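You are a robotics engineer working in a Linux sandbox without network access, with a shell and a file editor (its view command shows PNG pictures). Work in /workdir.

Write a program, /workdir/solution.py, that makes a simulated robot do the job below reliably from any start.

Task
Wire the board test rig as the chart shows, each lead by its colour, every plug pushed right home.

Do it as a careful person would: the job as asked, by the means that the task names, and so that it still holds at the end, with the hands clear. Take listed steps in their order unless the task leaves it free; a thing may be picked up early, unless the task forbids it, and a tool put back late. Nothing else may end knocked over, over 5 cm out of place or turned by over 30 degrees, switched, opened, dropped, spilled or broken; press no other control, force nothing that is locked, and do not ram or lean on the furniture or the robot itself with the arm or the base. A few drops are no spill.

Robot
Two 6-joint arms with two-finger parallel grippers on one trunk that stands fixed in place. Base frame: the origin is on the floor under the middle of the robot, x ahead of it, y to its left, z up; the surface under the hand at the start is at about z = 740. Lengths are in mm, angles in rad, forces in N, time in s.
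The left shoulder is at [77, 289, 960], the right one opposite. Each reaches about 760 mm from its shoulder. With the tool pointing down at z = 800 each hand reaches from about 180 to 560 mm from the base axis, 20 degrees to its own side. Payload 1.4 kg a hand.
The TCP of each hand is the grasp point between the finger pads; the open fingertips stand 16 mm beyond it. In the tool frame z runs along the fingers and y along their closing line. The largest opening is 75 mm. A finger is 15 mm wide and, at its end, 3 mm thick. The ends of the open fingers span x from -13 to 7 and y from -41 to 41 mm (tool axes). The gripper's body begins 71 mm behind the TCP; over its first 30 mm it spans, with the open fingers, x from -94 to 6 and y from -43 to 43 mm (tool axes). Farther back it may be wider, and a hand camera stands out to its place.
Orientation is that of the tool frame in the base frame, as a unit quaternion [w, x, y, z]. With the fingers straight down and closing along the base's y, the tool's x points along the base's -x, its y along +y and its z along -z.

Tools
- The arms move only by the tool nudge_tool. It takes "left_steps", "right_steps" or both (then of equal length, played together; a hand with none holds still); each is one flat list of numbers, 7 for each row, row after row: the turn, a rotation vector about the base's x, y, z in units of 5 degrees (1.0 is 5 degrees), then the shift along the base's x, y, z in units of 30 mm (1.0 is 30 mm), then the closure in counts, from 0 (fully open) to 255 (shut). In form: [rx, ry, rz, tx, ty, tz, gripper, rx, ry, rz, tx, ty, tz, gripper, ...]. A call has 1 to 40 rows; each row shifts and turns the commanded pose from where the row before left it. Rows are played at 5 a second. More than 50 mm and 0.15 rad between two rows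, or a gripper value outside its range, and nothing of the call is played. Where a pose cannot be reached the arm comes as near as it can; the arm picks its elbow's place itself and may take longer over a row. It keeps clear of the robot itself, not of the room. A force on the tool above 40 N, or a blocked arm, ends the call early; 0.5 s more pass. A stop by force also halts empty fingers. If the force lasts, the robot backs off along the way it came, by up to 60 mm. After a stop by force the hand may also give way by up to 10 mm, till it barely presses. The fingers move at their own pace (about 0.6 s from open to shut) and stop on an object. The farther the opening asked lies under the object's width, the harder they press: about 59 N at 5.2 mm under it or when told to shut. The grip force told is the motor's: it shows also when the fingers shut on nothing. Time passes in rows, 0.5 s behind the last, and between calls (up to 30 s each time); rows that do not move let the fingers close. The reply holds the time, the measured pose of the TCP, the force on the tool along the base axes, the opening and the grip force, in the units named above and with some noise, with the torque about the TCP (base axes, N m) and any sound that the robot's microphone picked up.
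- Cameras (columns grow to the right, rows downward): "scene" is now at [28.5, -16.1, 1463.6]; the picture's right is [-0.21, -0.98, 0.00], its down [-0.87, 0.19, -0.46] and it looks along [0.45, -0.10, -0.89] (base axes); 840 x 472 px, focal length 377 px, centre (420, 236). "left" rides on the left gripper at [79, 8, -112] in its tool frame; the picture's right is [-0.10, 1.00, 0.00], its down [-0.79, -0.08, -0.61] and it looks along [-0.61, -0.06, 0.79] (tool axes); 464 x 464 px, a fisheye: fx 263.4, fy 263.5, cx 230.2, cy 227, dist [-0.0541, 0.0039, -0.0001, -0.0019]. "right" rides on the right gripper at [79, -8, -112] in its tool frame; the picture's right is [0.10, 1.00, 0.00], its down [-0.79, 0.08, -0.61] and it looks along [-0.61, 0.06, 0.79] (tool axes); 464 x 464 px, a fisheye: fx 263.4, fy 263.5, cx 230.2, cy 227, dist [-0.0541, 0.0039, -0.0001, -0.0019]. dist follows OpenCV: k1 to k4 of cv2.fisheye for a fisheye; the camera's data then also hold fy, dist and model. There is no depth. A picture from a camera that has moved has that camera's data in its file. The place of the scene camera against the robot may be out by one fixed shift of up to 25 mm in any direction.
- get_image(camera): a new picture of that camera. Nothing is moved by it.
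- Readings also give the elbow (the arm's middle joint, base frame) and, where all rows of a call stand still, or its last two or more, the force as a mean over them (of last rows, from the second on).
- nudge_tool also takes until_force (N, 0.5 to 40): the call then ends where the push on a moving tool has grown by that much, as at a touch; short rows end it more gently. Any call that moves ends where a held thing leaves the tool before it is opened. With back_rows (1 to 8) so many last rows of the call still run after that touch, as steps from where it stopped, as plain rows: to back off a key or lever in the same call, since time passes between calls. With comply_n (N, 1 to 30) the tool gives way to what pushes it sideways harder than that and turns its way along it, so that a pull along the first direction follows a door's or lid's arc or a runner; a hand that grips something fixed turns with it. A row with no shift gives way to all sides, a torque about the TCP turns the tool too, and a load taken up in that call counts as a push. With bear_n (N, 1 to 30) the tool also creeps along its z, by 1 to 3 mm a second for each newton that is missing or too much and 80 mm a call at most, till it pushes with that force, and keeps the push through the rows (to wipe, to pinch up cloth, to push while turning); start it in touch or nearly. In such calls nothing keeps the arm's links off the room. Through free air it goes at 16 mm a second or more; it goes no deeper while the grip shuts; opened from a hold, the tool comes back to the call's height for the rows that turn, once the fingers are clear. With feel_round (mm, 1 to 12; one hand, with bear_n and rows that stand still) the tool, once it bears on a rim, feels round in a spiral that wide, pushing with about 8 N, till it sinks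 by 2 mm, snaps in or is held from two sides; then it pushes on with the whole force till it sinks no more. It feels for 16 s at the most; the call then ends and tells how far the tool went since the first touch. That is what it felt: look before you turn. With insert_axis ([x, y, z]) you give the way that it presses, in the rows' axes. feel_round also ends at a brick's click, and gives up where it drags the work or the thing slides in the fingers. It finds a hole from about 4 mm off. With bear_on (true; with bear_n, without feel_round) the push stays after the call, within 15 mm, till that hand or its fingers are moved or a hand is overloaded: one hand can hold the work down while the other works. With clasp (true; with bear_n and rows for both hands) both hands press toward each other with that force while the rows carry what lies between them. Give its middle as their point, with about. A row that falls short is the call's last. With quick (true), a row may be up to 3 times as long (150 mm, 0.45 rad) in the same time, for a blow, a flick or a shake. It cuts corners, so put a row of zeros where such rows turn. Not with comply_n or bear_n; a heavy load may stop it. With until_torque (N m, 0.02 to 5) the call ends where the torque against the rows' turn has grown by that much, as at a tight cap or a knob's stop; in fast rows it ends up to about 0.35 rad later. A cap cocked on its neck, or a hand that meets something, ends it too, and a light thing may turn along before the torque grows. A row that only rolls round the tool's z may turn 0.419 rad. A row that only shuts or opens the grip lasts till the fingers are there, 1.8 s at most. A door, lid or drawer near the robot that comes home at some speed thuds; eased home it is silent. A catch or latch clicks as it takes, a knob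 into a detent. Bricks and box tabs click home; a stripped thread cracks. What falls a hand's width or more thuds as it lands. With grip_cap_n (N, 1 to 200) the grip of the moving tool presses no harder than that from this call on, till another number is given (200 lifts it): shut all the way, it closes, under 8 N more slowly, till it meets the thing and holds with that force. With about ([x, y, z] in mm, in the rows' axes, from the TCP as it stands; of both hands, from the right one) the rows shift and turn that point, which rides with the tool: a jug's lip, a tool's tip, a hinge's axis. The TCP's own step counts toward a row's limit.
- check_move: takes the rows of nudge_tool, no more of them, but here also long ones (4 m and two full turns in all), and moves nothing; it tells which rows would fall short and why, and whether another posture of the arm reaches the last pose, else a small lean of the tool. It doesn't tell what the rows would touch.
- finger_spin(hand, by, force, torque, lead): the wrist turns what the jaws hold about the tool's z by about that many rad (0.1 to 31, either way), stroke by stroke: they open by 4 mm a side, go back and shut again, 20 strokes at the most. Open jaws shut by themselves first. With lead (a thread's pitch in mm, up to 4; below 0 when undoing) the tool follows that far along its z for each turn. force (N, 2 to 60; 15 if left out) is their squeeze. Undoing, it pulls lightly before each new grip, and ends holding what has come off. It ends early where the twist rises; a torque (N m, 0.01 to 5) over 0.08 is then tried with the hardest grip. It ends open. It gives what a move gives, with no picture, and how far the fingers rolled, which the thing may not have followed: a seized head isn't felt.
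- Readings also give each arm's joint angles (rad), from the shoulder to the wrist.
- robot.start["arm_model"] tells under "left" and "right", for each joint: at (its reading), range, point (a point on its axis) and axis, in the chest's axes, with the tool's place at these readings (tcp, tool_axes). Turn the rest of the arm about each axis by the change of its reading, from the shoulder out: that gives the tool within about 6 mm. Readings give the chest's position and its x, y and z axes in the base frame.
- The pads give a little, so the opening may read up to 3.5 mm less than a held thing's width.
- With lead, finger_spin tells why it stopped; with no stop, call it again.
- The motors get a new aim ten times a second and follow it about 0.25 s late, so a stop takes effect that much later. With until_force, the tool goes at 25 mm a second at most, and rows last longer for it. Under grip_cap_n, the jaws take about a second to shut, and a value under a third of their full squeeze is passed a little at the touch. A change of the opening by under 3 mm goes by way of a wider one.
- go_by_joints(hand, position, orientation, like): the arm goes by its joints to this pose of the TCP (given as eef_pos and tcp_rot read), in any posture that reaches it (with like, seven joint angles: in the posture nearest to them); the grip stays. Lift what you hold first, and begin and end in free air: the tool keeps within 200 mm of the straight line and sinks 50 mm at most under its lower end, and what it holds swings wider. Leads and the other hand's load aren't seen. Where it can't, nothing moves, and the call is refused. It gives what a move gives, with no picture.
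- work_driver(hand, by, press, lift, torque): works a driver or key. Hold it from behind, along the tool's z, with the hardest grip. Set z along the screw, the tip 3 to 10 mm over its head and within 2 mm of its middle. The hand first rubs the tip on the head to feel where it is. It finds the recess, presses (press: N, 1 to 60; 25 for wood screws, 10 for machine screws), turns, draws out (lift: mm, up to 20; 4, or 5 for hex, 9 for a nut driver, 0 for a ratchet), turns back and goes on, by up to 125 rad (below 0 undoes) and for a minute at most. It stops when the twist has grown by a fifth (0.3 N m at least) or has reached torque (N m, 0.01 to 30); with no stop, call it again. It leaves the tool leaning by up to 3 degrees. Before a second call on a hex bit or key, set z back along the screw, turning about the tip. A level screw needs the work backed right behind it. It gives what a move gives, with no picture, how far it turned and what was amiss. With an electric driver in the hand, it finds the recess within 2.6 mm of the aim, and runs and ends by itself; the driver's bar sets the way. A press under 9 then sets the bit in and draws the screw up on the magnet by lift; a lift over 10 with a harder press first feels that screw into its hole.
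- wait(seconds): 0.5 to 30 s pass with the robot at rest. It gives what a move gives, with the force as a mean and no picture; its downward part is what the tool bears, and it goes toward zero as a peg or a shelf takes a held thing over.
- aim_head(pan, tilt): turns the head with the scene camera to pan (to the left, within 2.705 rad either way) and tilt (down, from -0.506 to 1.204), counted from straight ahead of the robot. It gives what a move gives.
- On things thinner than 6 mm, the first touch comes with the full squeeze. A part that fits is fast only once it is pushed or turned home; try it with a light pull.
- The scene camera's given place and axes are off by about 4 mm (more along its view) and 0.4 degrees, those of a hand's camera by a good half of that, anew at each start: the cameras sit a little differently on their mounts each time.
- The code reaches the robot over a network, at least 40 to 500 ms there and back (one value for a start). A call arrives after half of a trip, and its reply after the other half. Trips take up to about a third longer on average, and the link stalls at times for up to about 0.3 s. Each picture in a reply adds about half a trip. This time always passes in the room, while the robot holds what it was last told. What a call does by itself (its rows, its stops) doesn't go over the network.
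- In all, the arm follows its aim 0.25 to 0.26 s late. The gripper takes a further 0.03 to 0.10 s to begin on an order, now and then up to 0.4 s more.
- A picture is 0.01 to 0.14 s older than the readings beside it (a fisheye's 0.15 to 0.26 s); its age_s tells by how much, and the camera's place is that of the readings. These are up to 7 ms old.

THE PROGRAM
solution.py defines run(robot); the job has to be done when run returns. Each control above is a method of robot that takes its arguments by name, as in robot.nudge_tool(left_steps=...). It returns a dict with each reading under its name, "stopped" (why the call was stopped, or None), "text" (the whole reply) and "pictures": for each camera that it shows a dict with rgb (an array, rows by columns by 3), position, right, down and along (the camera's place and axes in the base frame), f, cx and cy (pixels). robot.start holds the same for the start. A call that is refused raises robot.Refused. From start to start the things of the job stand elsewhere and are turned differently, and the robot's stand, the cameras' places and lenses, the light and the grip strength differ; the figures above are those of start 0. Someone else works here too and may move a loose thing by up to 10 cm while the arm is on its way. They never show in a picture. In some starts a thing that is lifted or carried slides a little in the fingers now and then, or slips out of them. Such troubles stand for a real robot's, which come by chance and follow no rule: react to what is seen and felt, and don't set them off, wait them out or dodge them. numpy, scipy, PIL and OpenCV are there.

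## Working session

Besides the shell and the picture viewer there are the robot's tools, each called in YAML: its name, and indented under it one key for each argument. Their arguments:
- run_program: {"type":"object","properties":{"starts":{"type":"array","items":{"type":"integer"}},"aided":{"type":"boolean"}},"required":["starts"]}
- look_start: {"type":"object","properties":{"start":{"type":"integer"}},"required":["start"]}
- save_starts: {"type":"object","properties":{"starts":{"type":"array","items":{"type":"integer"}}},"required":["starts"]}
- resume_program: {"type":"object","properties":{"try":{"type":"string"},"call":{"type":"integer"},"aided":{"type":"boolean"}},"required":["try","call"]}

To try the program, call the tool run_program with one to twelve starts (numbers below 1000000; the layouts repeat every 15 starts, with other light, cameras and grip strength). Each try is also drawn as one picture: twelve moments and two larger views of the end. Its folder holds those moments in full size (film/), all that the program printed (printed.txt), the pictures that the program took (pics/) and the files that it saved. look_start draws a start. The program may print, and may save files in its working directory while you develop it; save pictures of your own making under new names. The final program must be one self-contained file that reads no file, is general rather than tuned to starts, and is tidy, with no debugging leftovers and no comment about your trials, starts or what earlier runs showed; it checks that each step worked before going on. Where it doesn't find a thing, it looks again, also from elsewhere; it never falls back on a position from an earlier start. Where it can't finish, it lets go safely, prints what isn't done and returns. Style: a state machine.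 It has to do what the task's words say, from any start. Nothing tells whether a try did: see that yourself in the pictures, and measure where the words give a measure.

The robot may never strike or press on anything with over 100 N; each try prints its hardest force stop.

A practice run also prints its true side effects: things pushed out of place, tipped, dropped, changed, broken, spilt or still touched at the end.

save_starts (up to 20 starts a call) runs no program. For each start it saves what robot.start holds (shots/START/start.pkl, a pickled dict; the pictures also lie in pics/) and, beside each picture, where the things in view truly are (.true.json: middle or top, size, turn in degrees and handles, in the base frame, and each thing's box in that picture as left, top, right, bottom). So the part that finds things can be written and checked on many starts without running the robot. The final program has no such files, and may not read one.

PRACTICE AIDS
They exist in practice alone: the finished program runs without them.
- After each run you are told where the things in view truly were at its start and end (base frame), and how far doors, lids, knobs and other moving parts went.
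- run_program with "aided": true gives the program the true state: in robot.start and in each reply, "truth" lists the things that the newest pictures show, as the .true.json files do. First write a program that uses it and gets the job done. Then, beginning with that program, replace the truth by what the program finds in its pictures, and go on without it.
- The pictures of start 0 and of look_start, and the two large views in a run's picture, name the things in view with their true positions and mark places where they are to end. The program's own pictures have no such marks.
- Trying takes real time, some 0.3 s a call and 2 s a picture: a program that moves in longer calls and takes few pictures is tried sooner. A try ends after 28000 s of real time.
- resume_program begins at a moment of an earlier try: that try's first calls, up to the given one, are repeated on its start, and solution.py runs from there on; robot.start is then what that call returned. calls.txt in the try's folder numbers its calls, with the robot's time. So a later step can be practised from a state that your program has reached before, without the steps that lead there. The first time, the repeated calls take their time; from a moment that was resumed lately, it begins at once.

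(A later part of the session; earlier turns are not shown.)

View /workdir/v/a.png

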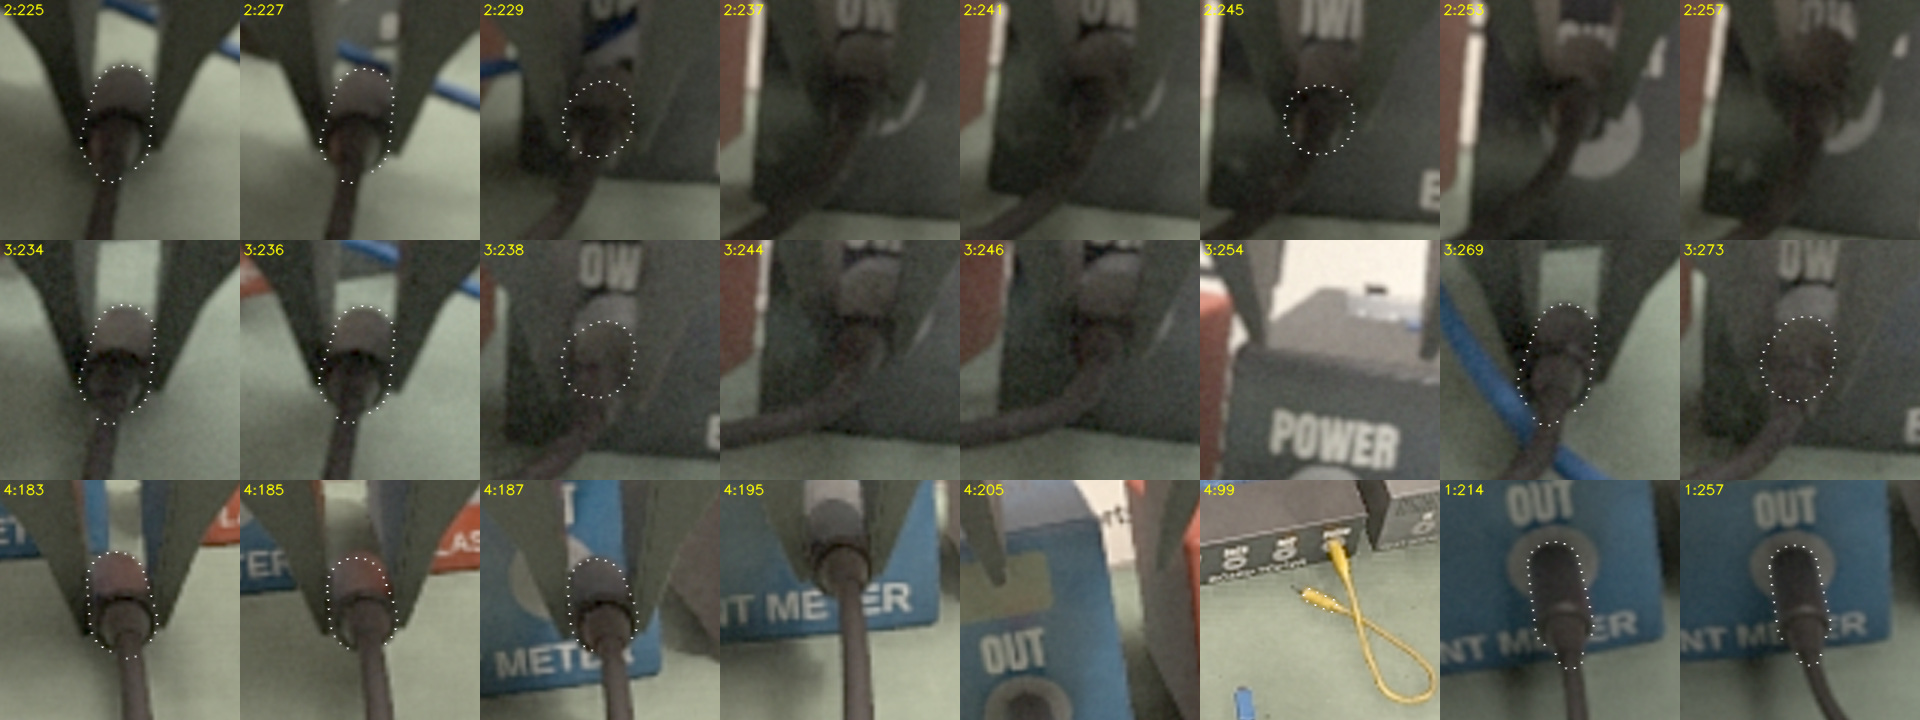

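```bash
cd /workdir; ls; wc -l src/*.py; cat src/a_head.py src/b_geom.py
```

```text
__pycache__
dev
pics
runs
shots
solution.py
src
start0
v
   19 src/a_head.py
  201 src/b_geom.py
  192 src/c_rig.py
  181 src/d_plugs.py
  263 src/e_arm.py
  551 src/f_job.py
 1407 total
"""Wire the board test rig as its chart shows.

Everything is planned in the rig's frame: x into the front panels, y to the left along them,
z up from the bench, origin under the PHONE port.  Lengths are in mm, angles in rad.
The arms' readings are some degrees off, so each hand picture is registered to the panels,
and that gives the hand's true pose.
"""
from collections import Counter, namedtuple

import cv2
import numpy as np
from scipy import ndimage
from scipy.linalg import block_diag
from scipy.spatial.transform import Rotation

BENCH_Z = 740.0
HANDS = ("left", "right")
X, Y, Z = np.eye(3)


# ---------------------------------------------------------------- poses and cameras

def turn(rotvec):
    return Rotation.from_rotvec(rotvec).as_matrix()


def unit(v):
    return v / (np.linalg.norm(v, axis=-1, keepdims=True) + 1e-12)


def variances(*spreads):
    return np.diag(np.square(spreads))


def wrap(angle):
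    return (angle + np.pi) % (2 * np.pi) - np.pi


class Pose:
    """A rigid placement: the axes as the columns of R, the origin at p."""

    def __init__(self, R, p):
        self.R, self.p = np.asarray(R, float), np.asarray(p, float)

    def __matmul__(self, other):
        return Pose(self.R @ other.R, self.R @ other.p + self.p)

    def __call__(self, points):
        return np.asarray(points, float) @ self.R.T + self.p

    def inv(self):
        return Pose(self.R.T, -self.R.T @ self.p)

    def moved(self, step):
        """Turned about its own origin by step[:3] and shifted by step[3:6], in the outer axes."""
        return Pose(turn(step[:3]) @ self.R, self.p + step[3:6])

    def shifted(self, shift):
        return Pose(self.R, self.p + shift)

    def step_to(self, other):
        return np.r_[Rotation.from_matrix(other.R @ self.R.T).as_rotvec(), other.p - self.p]


ORIGIN = Pose(np.eye(3), np.zeros(3))


class View:
    """A picture with its lens and its camera's pose."""

    def __init__(self, picture):
        self.rgb = np.asarray(picture["rgb"])[..., :3].astype(np.float32)
        self.smooth = cv2.GaussianBlur(self.rgb, (0, 0), 0.7)
        self.focal = np.array([picture["f"], picture.get("fy", picture["f"])])
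        self.centre = np.array([picture["cx"], picture["cy"]])
        self.fisheye = picture.get("dist") if picture.get("model") == "fisheye" else None
        axes = np.array([picture[k] for k in ("right", "down", "along")]).T
        self.told = Pose(Rotation.from_matrix(axes).as_matrix(), picture["position"])
        self.pose = self.told
        self.size = np.array(self.rgb.shape[1::-1])
        self.hidden = np.zeros(self.rgb.shape[:2], bool)

    def bend(self, angle):
        k, a = self.fisheye, np.minimum(angle * angle, 1.7)
        return 1 + a * (k[0] + a * (k[1] + a * (k[2] + a * k[3])))

    def project(self, points, pose=None):
        pose = pose or self.pose
        q = (np.asarray(points, float) - pose.p) @ pose.R
        if self.fisheye is None:
            return self.centre + self.focal * q[..., :2] / np.maximum(q[..., 2:], 1e-3)
        r = np.hypot(q[..., 0], q[..., 1]) + 1e-9
        angle = np.arctan2(r, q[..., 2])
        return self.centre + self.focal * q[..., :2] * (angle * self.bend(angle) / r)[..., None]

    def rays(self, pixels):
        flat = (np.asarray(pixels, float) - self.centre) / self.focal
        r = np.linalg.norm(flat, axis=-1, keepdims=True) + 1e-9
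        angle = np.arctan(r) if self.fisheye is None else r
        for _ in range(0 if self.fisheye is None else 6):
            angle = r / self.bend(angle)
        return np.concatenate([flat * np.sin(angle) / r, np.cos(angle)], -1) @ self.pose.R.T

    def on_level(self, pixels, height):
        """Where the pixels' rays meet a level plane."""
        rays = self.rays(pixels)
        return self.pose.p + rays * (height - self.pose.p[2]) / np.minimum(rays[..., 2:], -1e-3)

    def sample(self, image, pixels, mode=cv2.INTER_LINEAR):
        pixels = np.clip(pixels, -1e4, 1e4).astype(np.float32)
        if pixels.ndim == 2:
            return self.sample(image, pixels[:, None], mode)[:, 0]
        return cv2.remap(image, pixels[..., 0], pixels[..., 1], mode, borderMode=cv2.BORDER_REPLICATE)

    def sees(self, pixels):
        inside = ((pixels > 3) & (pixels < self.size - 4)).all(-1)
        at = np.clip(pixels, 0, self.size - 1).astype(int)
        return inside & ~self.hidden[at[..., 1], at[..., 0]]

    def cover(self, parts, margin, pose=None):
        """The pixels that the convex parts cover, widened by the margin."""
        pose = pose or self.pose
        mask = np.zeros(self.rgb.shape[:2], np.uint8)
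        for part in parts:
            part = np.asarray(part, float)
            part = part[(part - pose.p) @ pose.R[:, 2] > 5]
            if len(part) > 2:
                outline = np.clip(self.project(part, pose), -5000, 5000).round().astype(np.int32)
                cv2.fillConvexPoly(mask, cv2.convexHull(outline), 1)
        return cv2.dilate(mask, disc(margin)) > 0


def disc(radius):
    return cv2.getStructuringElement(cv2.MORPH_ELLIPSE, (2 * radius + 1, 2 * radius + 1))


def tones(rgb):
    """Brightness, redness and blueness on a log scale, so that shade changes only the first."""
    log = np.log(np.asarray(rgb, np.float32) + 15)
    return np.stack([0.6 * log.mean(-1), log[..., 0] - log[..., 1], log[..., 2] - log[..., 1]], -1)


def search_best(score, spread, rounds=8, tries=120):
    """Cross-entropy search for the step, of about the given spread, that scores highest."""
    rng = np.random.default_rng(0)
    spread = np.asarray(spread, float)
    mean, width = np.zeros(len(spread)), np.ones(len(spread))
    for _ in range(rounds):
        steps = mean + width * rng.standard_normal((tries, len(spread)))
        scores = np.array([score(s * spread) for s in steps]) - 0.004 * (steps ** 2).sum(1)
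        best = steps[np.argsort(-scores)[:tries // 10]]
        mean, width = best.mean(0), 0.7 * best.std(0) + 0.3 * width
    return mean * spread


def find_edges(view, image, pixels, normals, steps, reach):
    """Along each normal, the offset and strength of the sharpest change of the image in the sense of the step."""
    along = np.arange(-reach - 1, reach + 1.01, 0.5)
    lines = pixels[:, None] + along[:, None] * normals[:, None]
    aside = (normals[:, ::-1] * [-1, 1])[:, None]
    profile = sum(view.sample(image, lines + k * aside, cv2.INTER_CUBIC) for k in (-1, 0, 1)) / 3
    change = np.atleast_3d(profile[:, 2:] - profile[:, :-2])
    match = np.einsum("nsc,nc->ns", change, unit(steps))
    row, k = np.arange(len(pixels)), match[:, 1:-1].argmax(1) + 1
    before, peak, after = match[row, k - 1], match[row, k], match[row, k + 1]
    found = (peak >= np.maximum(before, after)) & (peak > 0.6 * np.linalg.norm(change[row, k], axis=1))
    return along[1:-1][k] + 0.25 * (before - after) / np.minimum(before - 2 * peak + after, -1e-6), peak * found


def outline(view, parts, pose, spacing=1.5):
    """Points on the outline of convex parts, in the parts' own frame, and the outward normals in the picture."""
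    hulls = []
    for part in parts:
        pixels = view.project(pose(part)).astype(np.float32)
        order = cv2.convexHull(pixels, returnPoints=False)[:, 0]
        hulls.append((part[order], pixels[order]))
    points, normals = [], []
    for corners, pixels in hulls:
        corners, sides = np.vstack([corners, corners[:1]]), np.roll(pixels, -1, 0) - pixels
        ends = np.r_[0, np.cumsum(np.linalg.norm(sides, axis=1))]
        for at in np.arange(spacing / 2, ends[-1], spacing):
            k = np.searchsorted(ends, at, "right") - 1
            share = (at - ends[k]) / (ends[k + 1] - ends[k])
            pixel = [float(v) for v in pixels[k] + share * sides[k]]
            if all(cv2.pointPolygonTest(other, pixel, True) < -1.5 for _, other in hulls if other is not pixels):
                points.append(corners[k] + share * (corners[k + 1] - corners[k]))
                normals.append(unit(sides[k])[::-1] * [1, -1])
    return np.array(points).reshape(-1, 3), np.array(normals).reshape(-1, 2)


Fit = namedtuple("Fit", "pose covariance share")


def fit_outline(view, image, parts, guess, covariance, wanted, start=None, reaches=(4, 3, 2, 2)):
    """The pose at which the parts' outline lies where the image falls off.  The covariance is that of the guess,
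    in its own axes, and wanted picks the points of the outline that count."""
    prior = np.linalg.inv(block_diag(covariance, 0.6 ** 2))
    total = np.r_[ORIGIN.step_to(guess.inv() @ (start or guess)), 0]
    for reach in reaches:
        pose = guess @ ORIGIN.moved(total)
        points, normals = outline(view, parts, pose)
        pixels = view.project(pose(points))
        keep = view.sees(pixels) & wanted(points)
        if keep.sum() < 12:
            return Fit(pose, covariance, 0.0)
        points, normals, pixels = points[keep], normals[keep], pixels[keep]
        offsets, strength = find_edges(view, image, pixels, normals, -np.ones((len(points), 1)), reach)
        slopes = [((view.project((guess @ ORIGIN.moved(total[:6] + 1e-4 * e))(points)) - pixels) * normals).sum(1) / 1e-4
                  for e in np.eye(6)]
        slopes = np.stack(slopes + [np.ones(len(points))], 1)  # the last unknown: blur widens or thins the outline
        found, sigma = strength > 2, 0.2 + 0.05 * reach + 1.5 / np.maximum(strength, 1)
        step, total[6] = np.zeros(7), 0
        for k in range(10):
            misfit = (slopes @ step - offsets) / sigma
            weights = found / (sigma * (1 + (misfit / max(1.7, 1.5 * reach * 0.75 ** k)) ** 2)) ** 2 / 3
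            information = slopes.T @ (weights[:, None] * slopes) + prior
            step = np.linalg.solve(information, slopes.T @ (weights * offsets) - prior @ total)
        total += step
    share = np.mean(found & (np.abs(slopes @ step - offsets) < 0.8))
    return Fit(guess @ ORIGIN.moved(total), np.linalg.inv(information)[:6, :6], share)
```

```bash
cd /workdir; cat src/c_rig.py src/d_plugs.py
```

```text
# ---------------------------------------------------------------- the rig

Box = namedtuple("Box", "y width height depth colour")
Port = namedtuple("Port", "box y kind")

BOXES = {
    "supply": Box(271, 118.5, 84, 110, (175, 170, 155)),
    "meter": Box(143, 98.5, 74, 110, (25, 85, 135)),
    "programmer": Box(25, 98.5, 64, 100, (170, 55, 35)),
    "tester": Box(-138, 188.5, 64, 160, (42, 46, 43)),
    "speaker": Box(-292, 81, 84, 90, (95, 95, 92)),
}
PORTS = {
    "supply 12 V": Port("supply", 299, "barrel"),
    "supply 4 V": Port("supply", 243, "barrel"),
    "meter IN": Port("meter", 168, "barrel"),
    "meter OUT": Port("meter", 118, "barrel"),
    "programmer PC": Port("programmer", 50, "usb-a"),
    "programmer PHONE": Port("programmer", 0, "usb-a"),
    "tester POWER": Port("tester", -69, "barrel"),
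    "tester DATA": Port("tester", -115, "usb-c"),
    "tester MIC": Port("tester", -161, "jack"),
    "tester AUDIO": Port("tester", -207, "jack"),
    "speaker IN": Port("speaker", -292, "jack"),
}
HOLES = {"barrel": (6.3, 6.3), "jack": (4.3, 4.3), "usb-a": (12.8, 5.3), "usb-c": (9.2, 3.4)}
DISPLAYS = {"supply": (86.3, 55.9, 79.9, (25, 30, 25)), "meter": (72, 55.9, 69.8, (100, 112, 75))}
PORT_Z, RING_RADIUS, FOOT = 30.0, 10.5, 2.0
RING_COLOUR, MAT_COLOUR = np.array([135., 135, 130]), np.array([90., 110, 80])


def box_corners(box):
    return np.array([(x, box.y + s * box.width / 2, z)
                     for x in (0, box.depth) for s in (-1, 1) for z in (0, box.height)])


def port_pose(name, depth=0.0, roll=0.0):
    return Pose(turn(roll * X), [depth, PORTS[name].y, PORT_Z])


def rig_edges():
    """Points on the rig's edges, with direction, outward side, colour step and spread in pixels."""
    rows = []

    def line(start, end, outward, inner, outer, spread):
        start, end = np.array(start, float), np.array(end, float)
        count = max(3, int(np.linalg.norm(end - start) / 6))
        for t in (np.arange(count) + 0.5) / count:
            rows.append([*(start + t * (end - start)), *unit(end - start), *outward, *(outer - inner), spread])

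    for port in PORTS.values():
        for angle in np.radians(np.arange(45, 316, 15)):
            outward = np.sin(angle) * Y + np.cos(angle) * Z
            rows.append([*(port.y * Y + PORT_Z * Z + RING_RADIUS * outward), *np.cross(X, outward), *outward,
                         *(BOXES[port.box].colour - RING_COLOUR), 0.25])
        width, height = HOLES[port.kind]
        for angle in np.radians(np.arange(0, 360, 45 if width == height else 90)):
            outward = np.sin(angle) * Y + np.cos(angle) * Z
            rows.append([*(port.y * Y + PORT_Z * Z + outward * [0, width / 2, height / 2]), *np.cross(X, outward),
                         *outward, *RING_COLOUR, 0.3])
    for name, box in BOXES.items():
        colour, top = np.array(box.colour, float), box.height
        left, right = box.y + box.width / 2, box.y - box.width / 2
        line((0, left - 5, FOOT), (0, right + 5, FOOT), -Z, colour, MAT_COLOUR, 0.7)
        if name != "supply":
            line((0, left - 5, top), (0, right + 5, top), Z, colour, 1.25 * colour, 1.2)
        for y, outward in ((left, Y), (right, -Y)):
            line((0, y, FOOT + 5), (0, y, top - 5), outward, colour, 0.45 * colour + 0.15 * MAT_COLOUR, 1.2)
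        if name in DISPLAYS:
            width, low, high, screen = DISPLAYS[name]
            left, right, screen = box.y + width / 2, box.y - width / 2, np.array(screen, float)
            for z, outward in ((low, -Z), (high, Z)):
                line((0, left - 3, z), (0, right + 3, z), outward, screen, colour, 0.35)
            for y, outward in ((left, Y), (right, -Y)):
                line((0, y, low + 3), (0, y, high - 3), outward, screen, colour, 0.35)
    rows = np.array(rows)
    return rows[:, 0:3], rows[:, 3:6], rows[:, 6:9], rows[:, 9:12], rows[:, 12]


def rig_patches():
    """Points on the panels, on the tops and on the mat before them, with the tones they should show."""
    points, colours = [], []
    for y in np.arange(-360, 360, 6.0):
        for x in (-9, -18, -27):
            points.append((x, y, 0))
            colours.append(MAT_COLOUR)
        for name, box in BOXES.items():
            if abs(y - box.y) > box.width / 2:
                continue
            width, low, high, screen = DISPLAYS.get(name, (0, 0, 0, None))
            for z in np.arange(FOOT + 2.5, box.height, 5):
                on_ring = any(np.hypot(y - p.y, z - PORT_Z) < RING_RADIUS for p in PORTS.values())
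                on_screen = abs(y - box.y) < width / 2 and low < z < high
                points.append((0, y, z))
                colours.append(RING_COLOUR if on_ring else screen if on_screen else box.colour)
            for x in (8, 24, 40):
                points.append((x, y, box.height))
                colours.append(1.2 * np.array(box.colour))
    return np.array(points, float), tones(np.array(colours, float))


EDGES, PATCHES = rig_edges(), rig_patches()


def rig_likeness(view, pose, image):
    """Correlation between the rig's colours and the toned picture, seen from that pose."""
    pixels = view.project(PATCHES[0], pose)
    seen = view.sees(pixels)
    if seen.sum() < 120:
        return 0.0
    at = pixels[seen].round().astype(int)
    found, wanted = image[at[:, 1], at[:, 0]], PATCHES[1][seen]
    found, wanted = found - found.mean(0), wanted - wanted.mean(0)
    return float((found * wanted).sum() / np.sqrt((found ** 2).sum() * (wanted ** 2).sum() + 1e-9))


def fit_rig_edges(view, guess, spread):
    """The camera pose at which the rig's edges lie on the picture's, its covariance, and the share that fits."""
    pose = view.pose
    prior = np.diag(1 / np.r_[spread, 0.3] ** 2)
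    for reach in (7, 5, 3, 2, 2):
        seen = view.sees(view.project(EDGES[0], pose))
        if seen.sum() < 40:
            return pose, np.diag(spread ** 2), 0.0
        points, along, outward, steps, sigma = (column[seen] for column in EDGES)
        pixels = view.project(points, pose)
        normals = unit(view.project(points + 0.5 * along, pose) - pixels)[:, ::-1] * [1, -1]
        normals *= np.sign(((view.project(points + 0.5 * outward, pose) - pixels) * normals).sum(1))[:, None]
        offsets, strength = find_edges(view, view.smooth, pixels, normals, steps, reach)
        found = strength > 2
        slopes = [((view.project(points, pose.moved(1e-4 * e)) - pixels) * normals).sum(1) / 1e-4 for e in np.eye(6)]
        slopes = np.stack(slopes + [np.sign(steps.sum(1))], 1)  # the last unknown: bright sides bleed into dark ones
        step, sigma, so_far = np.zeros(7), sigma + 0.04 * reach, np.r_[guess.step_to(pose), 0]
        for k in range(12):
            misfit = (slopes @ step - offsets) / sigma
            weights = found / (sigma * (1 + (misfit / max(1.7, 1.5 * reach * 0.8 ** k)) ** 2)) ** 2
            information = slopes.T @ (weights[:, None] * slopes) / 4 + prior
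            step = np.linalg.solve(information, slopes.T @ (weights * offsets) / 4 - prior @ so_far)
        pose = pose.moved(step)
    sharp = sigma < 0.5
    share = (found & (np.abs(slopes @ step - offsets) < 0.7))[sharp].sum() / max(sharp.sum(), 40)
    return pose, np.linalg.inv(information)[:6, :6], share


def register(view, guess, spread):
    """Set the view's pose in the rig's frame from the panels.  Gives its covariance, or None if they aren't found."""
    spread = np.asarray(spread, float)
    image = cv2.GaussianBlur(tones(view.rgb), (0, 0), 1.5)
    for search in (spread[0] > 0.02, True):
        view.pose = guess
        if search:
            spread = np.maximum(spread, [0.025] * 3 + [4] * 3)
            view.pose = guess.moved(search_best(lambda s: rig_likeness(view, guess.moved(s), image), spread))
        pose, covariance, share = fit_rig_edges(view, guess, spread)
        view.share, view.likeness = share, rig_likeness(view, pose, image)
        if share > 0.5 and view.likeness > 0.3:
            view.pose = pose
            return covariance
    view.pose = guess
    return None



def locate_rig(view):
    """The rig's pose in the base frame, from a picture of the head; sets the view's pose in the rig's frame."""
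    image = cv2.GaussianBlur(tones(view.rgb), (0, 0), 1.0)
    red = cv2.morphologyEx((image[..., 1] > 0.55).astype(np.uint8), cv2.MORPH_OPEN, disc(3))
    _, _, stats, centres = cv2.connectedComponentsWithStats(red)
    programmer = BOXES["programmer"]

    def placed(spot, step):
        R = turn(step[0] * Z)
        return Pose(R, spot + step[1:] - R @ [30, programmer.y, programmer.height - 10])

    def likeness(spot, step):
        return rig_likeness(view, placed(spot, step).inv() @ view.told, image)

    view.pose, tried = view.told, []
    for spot in view.on_level(centres[1:][stats[1:, cv2.CC_STAT_AREA] > 150], BENCH_Z + programmer.height - 10):
        for yaw in np.radians(np.arange(-100, 101, 8)):
            tried.append((likeness(spot, np.array([yaw, 0, 0, 0])), yaw, spot))
    for _, yaw, spot in sorted(tried, key=lambda entry: -entry[0])[:3]:
        first = np.array([yaw, 0, 0, 0])
        step = first + search_best(lambda s: likeness(spot, first + s), [0.08, 15, 15, 8], rounds=10)
        view.pose = guess = placed(spot, step).inv() @ view.told
        pose, _, view.share = fit_rig_edges(view, guess, np.array([0.007, 0.007, 0.02, 12, 12, 12]))
        view.likeness = rig_likeness(view, pose, image)
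        if view.share > 0.3 and view.likeness > 0.5:
            view.pose, rig = pose, view.told @ pose.inv()
            return Pose(turn(np.arctan2(rig.R[1, 0], rig.R[0, 0]) * Z), [*rig.p[:2], BENCH_Z])
    return None


# ---------------------------------------------------------------- the plugs

class Shape:
    """A plug's shape.  Its frame has x along the pin and the origin in the front face of the body."""

    def __init__(self, pin, length, width, height):
        self.pin, self.length, self.width, self.height = pin, length, width, height
        self.round = width == height
        self.body = self.solid(0, -length, width, height)
        self.relief = np.vstack([circle(-length, 3.75), circle(-length - 10, 2.3)])
        self.stub = np.vstack([circle(-length - 10, 2), circle(-length - 18, 2)])
        self.halo = self.solid(3, -length - 7, width + 7, height + 7)
        self.tip = Pose(np.eye(3), pin * X)

    def solid(self, front, back, width, height):
        if self.round:
            return np.vstack([circle(front, width / 2 - 1), circle(front - 1, width / 2),
                              circle(back + 1, width / 2), circle(back, width / 2 - 1)])
        corners = np.array([(x, y * width / 2, z * height / 2) for x in (front, back) for y in (-1, 1) for z in (-1, 1)])
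        inward = -0.7 * np.sign(corners - corners.mean(0))
        return np.vstack([corners + inward * (1 - axis) for axis in np.eye(3)])

    def lying(self, x, y, yaw):
        """The pose on the bench with the middle of the body at this place."""
        R = turn(yaw * Z)
        return Pose(R, np.array([x, y, self.height / 2]) + R[:, 0] * self.length / 2)


def circle(x, radius):
    angles = np.radians(np.arange(0, 360, 15))
    return np.stack([np.full(len(angles), x), radius * np.cos(angles), radius * np.sin(angles)], 1)


SHAPES = {"barrel": Shape(10, 28, 12, 12), "jack": Shape(12, 30, 11, 11),
          "usb-a": Shape(9, 28, 18, 9), "usb-c": Shape(6, 28, 14, 9)}
HUES = {"red": ((1.0, 0.25), 0.25, 0.5), "yellow": ((-0.25, -1.0), 0.12, 0.4), "blue": ((-1.0, 0.8), 0.12, 0.35)}
CONTRASTS = {"red": (1, -1, 0), "yellow": (0.5, 0.5, -1), "blue": (-1, 0, 1), "black": (0.3, -1.4, 0.1)}
Plug = namedtuple("Plug", "colour kind pose score covariance", defaults=(1.0, variances(0.02, 0.05, 0.1, 3, 3, 0.8)))


def mat_colour(view):
    x, y = np.mgrid[-260:-8:6.0, -400:400:6.0]
    pixels = view.project(np.stack([x, y, 0 * x], -1).reshape(-1, 3))
    colours = view.sample(view.smooth, pixels[view.sees(pixels)]) if view.sees(pixels).any() else np.zeros((0, 3))
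    green = colours[(colours[:, 1] > 1.03 * colours[:, 0]) & (colours[:, 1] > 1.03 * colours[:, 2])]
    return np.median(green, axis=0) if len(green) > 20 else MAT_COLOUR


def colour_maps(view):
    """How far each pixel shows the mat or a lead of each colour, from 0 to 1."""
    rgb = view.smooth * (MAT_COLOUR / mat_colour(view)).astype(np.float32)
    hue = (tones(rgb) - tones(MAT_COLOUR))[..., 1:]
    maps = {name: np.clip((hue @ np.float32(way) - low) / span, 0, 1) for name, (way, low, span) in HUES.items()}
    maps["yellow"] *= 1 - maps["red"]
    around = cv2.morphologyEx(rgb[..., 1], cv2.MORPH_CLOSE, disc(6 if view.fisheye is None else 24))
    dark = np.clip((0.8 - rgb[..., 1] / np.maximum(around, 30)) / 0.3, 0, 1)
    if view.fisheye is not None:  # from near, a shadow is as dark as a plug, but it stays green
        dark *= np.clip((cv2.GaussianBlur(hue.mean(-1), (0, 0), 1) - 0.03) / 0.07, 0, 1)
    maps["black"] = dark * (1 - np.maximum.reduce(list(maps.values())))
    maps["mat"] = np.float32((np.linalg.norm(hue, axis=-1) < 0.14) & (rgb[..., 1] > 40))
    return maps


def contrast_map(view, colour):
    """An image that falls off at the outline of a plug of that colour."""
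    if colour == "black":
        return np.log(view.smooth + 10) @ np.float32(CONTRASTS[colour]) * 80
    return view.smooth @ np.float32(CONTRASTS[colour])


def plug_likeness(view, image, shape, pose):
    """The colour within the plug's outline less that around it; image holds the colour and what can be seen."""
    parts = (shape.halo, shape.stub, shape.relief, shape.body)
    pixels = np.split(view.project(pose(np.vstack(parts))), np.cumsum([len(part) for part in parts[:-1]]))
    both = np.vstack(pixels[:2])
    corner, zoom = both.min(0), 63 / np.ptp(both, axis=0).max()
    labels = np.zeros((64, 64), np.uint8)
    for label, part in zip((1, 2, 2, 3), pixels):
        cv2.fillConvexPoly(labels, cv2.convexHull(((part - corner) * zoom * 16).astype(np.int32)), label, shift=4)
    patch = cv2.warpAffine(image, np.c_[zoom * np.eye(2), -zoom * corner], (64, 64))
    labels, seen = labels.ravel(), patch[..., 1].ravel()
    area = np.bincount(labels, minlength=4) + 1e-6
    visible = np.bincount(labels, seen, 4)
    mean = np.bincount(labels, patch[..., 0].ravel() * seen, 4) / np.maximum(visible, 0.7 * area)
    return 0.7 * mean[3] + 0.3 * mean[2] - mean[1]


def settle_plug(likeness, spot):
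    """Climb from this place and yaw to the nearest best."""
    best = likeness(spot)
    for size in (1, 0.5, 0.25):
        for _ in range(5):
            c, s = np.cos(spot[2]), np.sin(spot[2])
            steps = size * np.array([[4 * c, 4 * s, 0], [-2 * s, 2 * c, 0], [0, 0, 0.15]])
            score, step = max(((likeness(spot + step), step) for step in (*steps, *-steps)), key=lambda e: e[0])
            if score <= best:
                break
            best, spot = score, spot + step
    return best, spot


def find_plugs(view, colour, kinds, near=None, within=150):
    """The plugs of that colour that lie before the panels, the clearest first."""
    maps = colour_maps(view)
    free = ~view.hidden & ~view.cover([box_corners(box) for box in BOXES.values()], 1)
    image = np.dstack([maps[colour], free]).astype(np.float32)
    x, y = np.mgrid[-420:0:2.0, -420:440:2.0]
    pixels = view.project(np.stack([x, y, 5 + 0 * x], -1))
    usable = view.sees(pixels) & (np.hypot(x - view.pose.p[0], y - view.pose.p[1]) < 3.2 * view.pose.p[2])
    if near is not None:
        usable &= np.hypot(x - near[0], y - near[1]) < within
    mat, seen = (cv2.blur(view.sample(layer * image[..., 1], pixels), (31, 31)) for layer in (maps["mat"], 1))
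    plan = view.sample(maps[colour] * free, pixels) * usable
    plan = cv2.GaussianBlur(plan, (0, 0), 2) - cv2.GaussianBlur(plan, (0, 0), 8)
    peaks = np.argwhere((plan == ndimage.maximum_filter(plan, 9)) & (plan > 0.2) & (mat > 0.4 * seen))
    plugs = []
    for row, column in sorted(peaks, key=lambda peak: -plan[tuple(peak)])[:10]:
        place = np.array([x[row, column], y[row, column]])
        for kind in kinds:
            shape = SHAPES[kind]

            def likeness(spot):
                return plug_likeness(view, image, shape, shape.lying(*spot))

            spots = [np.r_[place + shift * np.array([np.cos(yaw), np.sin(yaw)]), yaw]
                     for yaw in np.radians(np.arange(0, 360, 22.5)) for shift in (-5, 5)]
            spots.sort(key=lambda spot: -likeness(spot))
            settled = [settle_plug(likeness, spot) for spot in spots[:2]]
            x0, y0, yaw = max(settled, key=lambda e: e[0])[1]
            settled.append(settle_plug(likeness, np.array([x0 - 4 * np.cos(yaw), y0 - 4 * np.sin(yaw), yaw + np.pi])))
            score, spot = max(settled, key=lambda e: e[0])
            if score > (0.42 if view.fisheye is None else 0.55):
                plugs.append(Plug(colour, kind, shape.lying(*spot), score))
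    kept = []
    for plug in sorted(plugs, key=lambda plug: -plug.score):
        places = [other.pose.inv()(middle(plug)) for other in kept]
        if not any(-70 < along < 15 and abs(aside) < 10 for along, aside, _ in places):
            kept.append(plug)
    return kept


def middle(plug):
    return plug.pose(-SHAPES[plug.kind].length / 2 * X)


def fit_plug(view, colour, kind, guess, covariance, start=None, reaches=(4, 3, 2, 2)):
    shape = SHAPES[kind]
    return fit_outline(view, contrast_map(view, colour), (shape.body, shape.relief, shape.stub), guess, covariance,
                       lambda points: points[:, 0] > -shape.length - 9, start, reaches)


def track_plug(view, plug):
    """The lying plug with its pose fitted to one more picture; None if it isn't there any more."""
    unsure = plug.covariance + variances(0.003, 0.003, 0.02, 0.5, 0.8, 0.5)
    fit = fit_plug(view, plug.colour, plug.kind, plug.pose, unsure, reaches=(6, 4, 3, 2, 2))
    for found in find_plugs(view, plug.colour, [plug.kind], middle(plug), 22)[:1] if fit.share < 0.75 else ():
        other = fit_plug(view, plug.colour, plug.kind, found.pose, found.covariance)
        if other.share > fit.share + 0.2 and found.pose.R[:, 0] @ plug.pose.R[:, 0] > 0.85:
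            fit = other
    dbg("track", fit.pose.p, ypr(fit.pose.R @ TOOL_DOWN), "share", fit.share, view=view, draw=((SHAPES[plug.kind].body, SHAPES[plug.kind].relief), fit.pose))
    return plug._replace(pose=fit.pose, covariance=fit.covariance) if fit.share > 0.35 else None


def port_is_empty(view, port):
    """Whether the lower part of the port's ring shows, which a plug would hide from above."""
    spots = port_pose(port)([[0, y, z] for y, z in ((-2, -6), (2, -6), (0, -7), (-5, 7), (5, 7), (0, 8.5))])
    shown = tones(view.sample(view.smooth, view.project(spots)))
    dbg("ring", port, np.linalg.norm(shown[:3].mean(0) - shown[3:].mean(0)))
    return np.linalg.norm(shown[:3].mean(0) - shown[3:].mean(0)) < 0.28


def standing_out(view, port, colour):
    """How far the body of the plug in this port stands off the panel; None if its outline isn't clear."""
    kind = PORTS[port].kind
    fits = [fit_plug(view, colour, kind, port_pose(port, -out), variances(0.02, 0.03, 0.03, 4, 0.3, 0.15))
            for out in np.arange(0, SHAPES[kind].pin, 3)]
    fit = max(fits, key=lambda fit: fit.share)
    dbg("seat", port, fit.pose.p - port_pose(port).p, "share", fit.share, view=view, draw=((SHAPES[kind].body, SHAPES[kind].relief), fit.pose))
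    return -fit.pose.p[0] if fit.share > 0.5 else None
```

```bash
cd /workdir; cat src/e_arm.py; cat dev/mk.sh; ls dev
```

```text
# ---------------------------------------------------------------- the arms

REAL_JOINTS = [0, 1, 3, 4, 5, 6]
TOOL_DOWN = np.diag([-1.0, 1.0, -1.0])
FULL_OPENING = 75.0
STIFFNESS = np.array([80e3, 80e3, 80e3, 10e3, 10e3, 10e3])  # of the joints, N mm/rad
PLAY = np.array([0.003, 0.007, -0.007, 0.005, 0.005, 0.006])  # how far friction lets each joint trail its aim
DYING_SHAKE = (3, -2.7, 2.4, -2.1, 1.8, -1.5, 1.2, -0.9, 0.6, 0)  # leaves each joint in the middle of its play
Sighting = namedtuple("Sighting", "joints jacobian travel error covariance")


def heading(yaw, pitch=0.0, roll=0.0):
    """Axes whose x points along the yaw, raised by the pitch and rolled about itself."""
    return Rotation.from_euler("ZYX", [yaw, -pitch, roll]).as_matrix()


def yaw_of(pose):
    return np.arctan2(pose.R[1, 0], pose.R[0, 0])


def fingertips(gap):
    """The last 25 mm of both fingers, in the tool's frame."""
    finger = np.array([(-4.4, 0, 16), (6.5, 0, 16), (-4.4, 2.6, 16), (6.5, 2.6, 16),
                       (-25.7, 0, -9), (6.5, 0, -9), (-25.7, 2.6, -9), (6.5, 6.6, -9)]) + gap / 2 * Y
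    return [finger, finger * [1, -1, 1]]


def gripper_parts(gap):
    """Convex parts, in the tool's frame, that hide what the gripper hides from its camera."""
    finger = np.array([(6.5, 0, -8), (6.5, 7, -8), (-26, 0, -8), (-70, 0, -55),
                       (10, 22, -55), (10, 22, -64), (10, 0, -64), (-40, 22, -70)]) + gap / 2 * Y
    body = [(10, y, z) for y in (-37, 0, 37) for z in (-61, -90)]
    wrist = [(10, y, z) for y in (-20, 20) for z in (-80, -135)]
    return [*fingertips(gap), finger, finger * [1, -1, 1], np.array(body), np.array(wrist)]


def gripper_skin(gap):
    """Points on the fingers, the gripper's body and its camera that may touch something."""
    back = np.linspace(0, 70, 24)
    front = np.stack([-4.4 - 0.94 * back, gap / 2 + 2.6 + 0.15 * back, 16 - back], 1)
    rear = np.stack([6.5 + 0 * back, gap / 2 + 2.6 + 0.27 * back, 16 - back], 1)
    body = [(x, max(43, gap / 2 + 22), z) for x in range(-94, 7, 10) for z in (-66, -100)]
    camera = [(x, 30, z) for x in (40, 70, 100) for z in (-98, -135)]
    half = np.vstack([front, rear, front * [1, 0, 1] + gap / 2 * Y, rear * [1, 0, 1] + gap / 2 * Y, body, camera])
    return np.vstack([half, half * [1, -1, 1]])


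class Chain:
    """An arm's kinematics in the base frame; twists are turn first, then shift."""

    def __init__(self, model, chest):
        self.rest = np.array(model["at"])[REAL_JOINTS]
        self.limits = np.array(model["range"])[REAL_JOINTS]
        self.axes = unit(np.array(model["axis"])[REAL_JOINTS]) @ chest.R.T
        self.points = chest(np.array(model["point"])[REAL_JOINTS])
        self.tool = chest @ Pose(Rotation.from_matrix(np.array(model["tool_axes"]).T).as_matrix(), model["tcp"])

    def forward(self, joints):
        """The tool's pose and its Jacobian."""
        frame, axes, points = ORIGIN, [], []
        for axis, point, R in zip(self.axes, self.points, turn(self.axes * (joints - self.rest)[:, None])):
            axes.append(frame.R @ axis)
            points.append(frame(point))
            frame = frame @ Pose(R, point - R @ point)
        pose, axes = frame @ self.tool, np.array(axes)
        return pose, np.vstack([axes.T, np.cross(axes, pose.p - np.array(points)).T])

    def inverse(self, pose, joints):
        """The joints that come nearest to the pose, and by how many mm they miss it."""
        scale = np.array([150, 150, 150, 1, 1, 1])
        for _ in range(30):
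            at, jacobian = self.forward(joints)
            miss, jacobian = at.step_to(pose) * scale, jacobian * scale[:, None]
            if np.abs(miss).max() < 0.002:
                break
            step = np.linalg.solve(jacobian.T @ jacobian + 50 * np.eye(6), jacobian.T @ miss)
            joints = np.clip(joints + step * min(1, 0.4 / np.abs(step).max()), *self.limits.T)
        return joints, np.linalg.norm(miss)

    def posture(self, pose):
        """The joints, elbow up, that put the tool at this pose with room to spare; None if there are none."""
        x, y, _ = pose.p - self.points[0]
        joints, miss = self.inverse(pose, np.array([-np.arctan2(y, x), 0.6, 1.8, 0.3, 1.57, 0]))
        room = np.minimum(joints - self.limits[:, 0], self.limits[:, 1] - joints)
        return joints if miss < 1 and room.min() > 0.1 and joints[2] > 0.5 else None


class Arm:
    """One arm: moves it, and learns from its camera how its true pose differs from its readings."""

    def __init__(self, robot, hand):
        self.robot, self.hand = robot, hand
        start = robot.start
        self.chain = Chain(start["arm_model"][hand], Pose(np.array(start["chest axes"]).T, start["chest position"]))
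        self.rig = None  # the rig's pose in the base frame
        self.sightings = []
        self.travel = 0.0
        self.read = None
        self.snapped = False
        self.note(start)
        self.command = self.aim = self.read  # the aim is the command without shake and push
        self.mount = self.read.inv() @ View(start["pictures"][hand]).told
        self.calibrated = False
        self.set_gap(self.gap)

    def note(self, reply):
        w, x, y, z = reply[self.hand + "_tcp_rot"]
        read = Pose(Rotation.from_quat([x, y, z, w]).as_matrix(), reply[self.hand + "_eef_pos"])
        self.travel += np.linalg.norm(read.p - (self.read or read).p)
        self.read = read
        self.joints = self.chain.inverse(read, np.array(reply[self.hand + "_joint angles"])[REAL_JOINTS])[0]
        self.gap = reply[self.hand + "_finger_gap"]
        self.listen(reply)

    def listen(self, reply):
        self.snapped |= "snap" in str(reply.get("heard"))

    @staticmethod
    def kinship(a, b):
        """Covariance between the pose errors at two sightings: joint offsets, a shift, sag, and backlash."""
        offsets = np.radians([0.4, 1, 1, 2.5, 2.5, 2.5]) ** 2
        near = np.exp(-0.5 * np.sum((a.joints - b.joints) ** 2) / 0.5 ** 2)
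        recent = np.exp(-abs(a.travel - b.travel) / 25)
        turn_part = 0.008 ** 2 + near * 0.008 ** 2 + recent * 0.004 ** 2
        shift_part = 10 ** 2 + near * 2 ** 2 + recent * 1.2 ** 2
        return (a.jacobian * offsets) @ b.jacobian.T + np.diag([turn_part] * 3 + [shift_part] * 3)

    def error_at(self, joints, ahead=0.0):
        """The expected step from the read to the true tool pose at these joints, and its spread."""
        here = Sighting(joints, self.chain.forward(joints)[1], self.travel + ahead, None, None)
        own = self.kinship(here, here)
        if not self.sightings:
            return np.zeros(6), np.sqrt(np.diag(own))
        cross = np.hstack([self.kinship(here, s) for s in self.sightings])
        gain = cross @ self.inverse_kinship
        return gain @ np.concatenate([s.error for s in self.sightings]), np.sqrt(np.diag(own - gain @ cross.T))

    def learn(self, true, covariance):
        sighting = Sighting(self.joints, self.chain.forward(self.joints)[1], self.travel,
                            self.read.step_to(self.rig @ true), covariance)
        kept = [s for s in self.sightings if np.abs(s.joints - self.joints).max() > 0.05]
        self.sightings = kept[-24:] + [sighting]
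        table = np.block([[self.kinship(a, b) + (a is b) * a.covariance for b in self.sightings]
                          for a in self.sightings])
        self.inverse_kinship = np.linalg.inv(table)

    @property
    def pose(self):
        """The tool's true pose in the rig's frame, as well as it is known."""
        return self.rig.inv() @ self.read.moved(self.error_at(self.joints)[0])

    def reading_for(self, pose):
        """What the arm would read with its tool truly at this pose of the rig's frame."""
        wanted = self.rig @ pose
        joints = self.chain.inverse(wanted, self.joints)[0]
        ahead = np.linalg.norm(self.pose.p - pose.p)
        joints = self.chain.inverse(wanted.moved(-self.error_at(joints, ahead)[0]), joints)[0]
        return wanted.moved(-self.error_at(joints, ahead)[0])

    def reaches(self, pose):
        return self.chain.posture(self.rig @ pose) is not None

    def picture(self):
        reply = self.robot.get_image(camera=self.hand)
        self.listen(reply)
        view = View(reply["pictures"][self.hand])
        rows, columns = np.indices(view.hidden.shape)
        view.hidden = view.rim = np.hypot(columns - view.centre[0], rows - view.centre[1]) > 248
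        return view

    def calibrate(self):
        """Find the camera's place on the gripper from the open fingertips against the mat."""
        view = self.picture()
        view.pose = self.mount
        fit = fit_outline(view, view.smooth @ np.float32([0.3, -1, 0.3]), fingertips(self.gap), ORIGIN,
                          variances(0.002, 0.002, 0.002, 3, 3, 3), lambda points: points[:, 2] > 0,
                          reaches=(13, 9, 5, 3, 2, 2))
        dbg("calibrate", self.hand, fit.pose.p, fit.share, view=view, draw=(fingertips(self.gap), fit.pose))
        if fit.share > 0.72:
            self.mount, self.calibrated, self.sightings = fit.pose.inv() @ self.mount, True, []
        return self.calibrated

    def look(self, hiding=()):
        """A picture from the hand, placed in the rig's frame; view.registered tells if the panels fixed it."""
        view = self.picture()
        view.gripper = view.cover(gripper_parts(self.gap), 3 if self.calibrated else 10, self.mount)
        view.pose = guess = self.pose @ self.mount
        view.hidden = view.rim | view.gripper | view.cover(hiding, 4)
        spread = 1.5 * self.error_at(self.joints)[1] + np.r_[[0.004] * 3, [1.0] * 3]
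        covariance = register(view, guess, spread)
        view.registered = covariance is not None
        if view.registered:
            tool = view.pose @ self.mount.inv()
            lever = np.eye(6)
            lever[3:, :3] = np.cross(np.eye(3), tool.p - view.pose.p).T
            lever = np.kron(np.eye(2), self.rig.R) @ lever
            self.learn(tool, lever @ covariance @ lever.T + np.diag([0.0003] * 3 + [0.03] * 3) ** 2)
        view.hidden = view.rim | view.gripper
        view.pose = self.pose @ self.mount
        return view

    def play(self, goals, stride=45.0):
        """Command these poses in turn, in rows of at most that stride.  Gives the reason if it was stopped."""
        rows, before = [], self.command
        for goal in goals:
            step = before.step_to(goal)
            count = int(max(np.linalg.norm(step[3:]) / stride, np.linalg.norm(step[:3]) / 0.13)) + 1
            rows += [[*np.degrees(step[:3]) / 5 / count, *step[3:] / 30 / count, self.closure]] * count
            before = goal
        for first in range(0, len(rows), 40):
            steps = [float(value) for row in rows[first:first + 40] for value in row]
            reply = self.robot.nudge_tool(**{self.hand + "_steps": steps})
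            self.note(reply)
            if reply["stopped"]:
                dbg("STOPPED", self.hand, reply["stopped"][:110])
                self.command = self.aim = self.read
                return reply["stopped"]
        self.command = before
        return None

    def move(self, aims, stride=30.0, settle=False):
        """Move through aims given as readings, and at the last one shake out the friction if asked."""
        self.aim = aims[-1]
        shakes = [self.loaded(self.aim, shake=shake) for shake in DYING_SHAKE] if settle else []
        return self.play([*aims, *shakes], stride)

    def go(self, *poses, stride=30.0, settle=False):
        """Move the tool through true poses of the rig's frame."""
        return self.move([self.reading_for(pose) for pose in poses], stride, settle)

    def aim_for(self, pose, gain=1.0):
        """The present aim, changed by as much as the tool is off this true pose."""
        return self.aim.moved(gain * (self.rig @ self.pose).step_to(self.rig @ pose))

    def creep(self, pose, gain=1.0):
        """A short, exact move to a true pose."""
        return self.move([self.aim_for(pose, gain)], stride=12.0, settle=True)

    def loaded(self, aim, force=0.0, at=np.zeros(3), shake=0.0):
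        """The command under which the soft joints stay at the aim while that point of the tool presses into the
        panels with that force."""
        joints = self.chain.inverse(aim, self.joints)[0]
        pose, jacobian = self.chain.forward(joints)
        push = force * self.rig.R[:, 0]
        torques = jacobian.T @ np.r_[np.cross(pose.R @ at, push), push]
        return self.chain.forward(joints + torques / STIFFNESS + shake * PLAY)[0]

    def press(self, at, steps, shake=1.8):
        """Advance the aim and press; each step gives the advance so far and the force."""
        start, way = self.aim, self.rig.R[:, 0]
        self.aim = start.shifted(steps[-1][0] * way)
        shakes = shake * (-1) ** np.arange(len(steps)) * (np.arange(len(steps)) < len(steps) - 1)
        return self.play([self.loaded(start.shifted(advance * way), force, at, shake)
                          for (advance, force), shake in zip(steps, shakes)])

    def set_gap(self, gap):
        self.closure = float(np.clip(255 * (1 - gap / FULL_OPENING), 0, 255))

    def grip(self, gap):
        self.set_gap(gap)
        self.play([self.command])
#!/bin/bash
# usage: mk.sh [run call [experiment]]
cd /workdir
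cat src/*.py dev/harness.py > solution.py
if [ -n "$2" ]; then python3 -c "
import base64,pickle
c=pickle.load(open('runs/$1/cks.pkl','rb'))[$2]
print('import base64; CK=base64.b64decode(%r)'%base64.b64encode(pickle.dumps(($2,c))))" >> solution.py; fi
if [ -n "$3" ]; then cat dev/$3.py >> solution.py; fi
python3 -m py_compile solution.py
ba1.pkl
ba1.py
ba2.pkl
ba2.py
base.py
cam.py
ckA.pkl
e1.py
e2.py
e3.py
e4.py
e5.py
e6.py
f1.py
f2.py
h1.py
h2.py
h3.py
harness.py
k1.py
kin.py
lib.py
mk.sh
mont.py
r1.py
s1.py
s2.py
s3.py
scenes.pkl
sheet.py
sum.py
t1.pkl
t1.py
t2.py
tex.pkl
x1.py
x2.py
```

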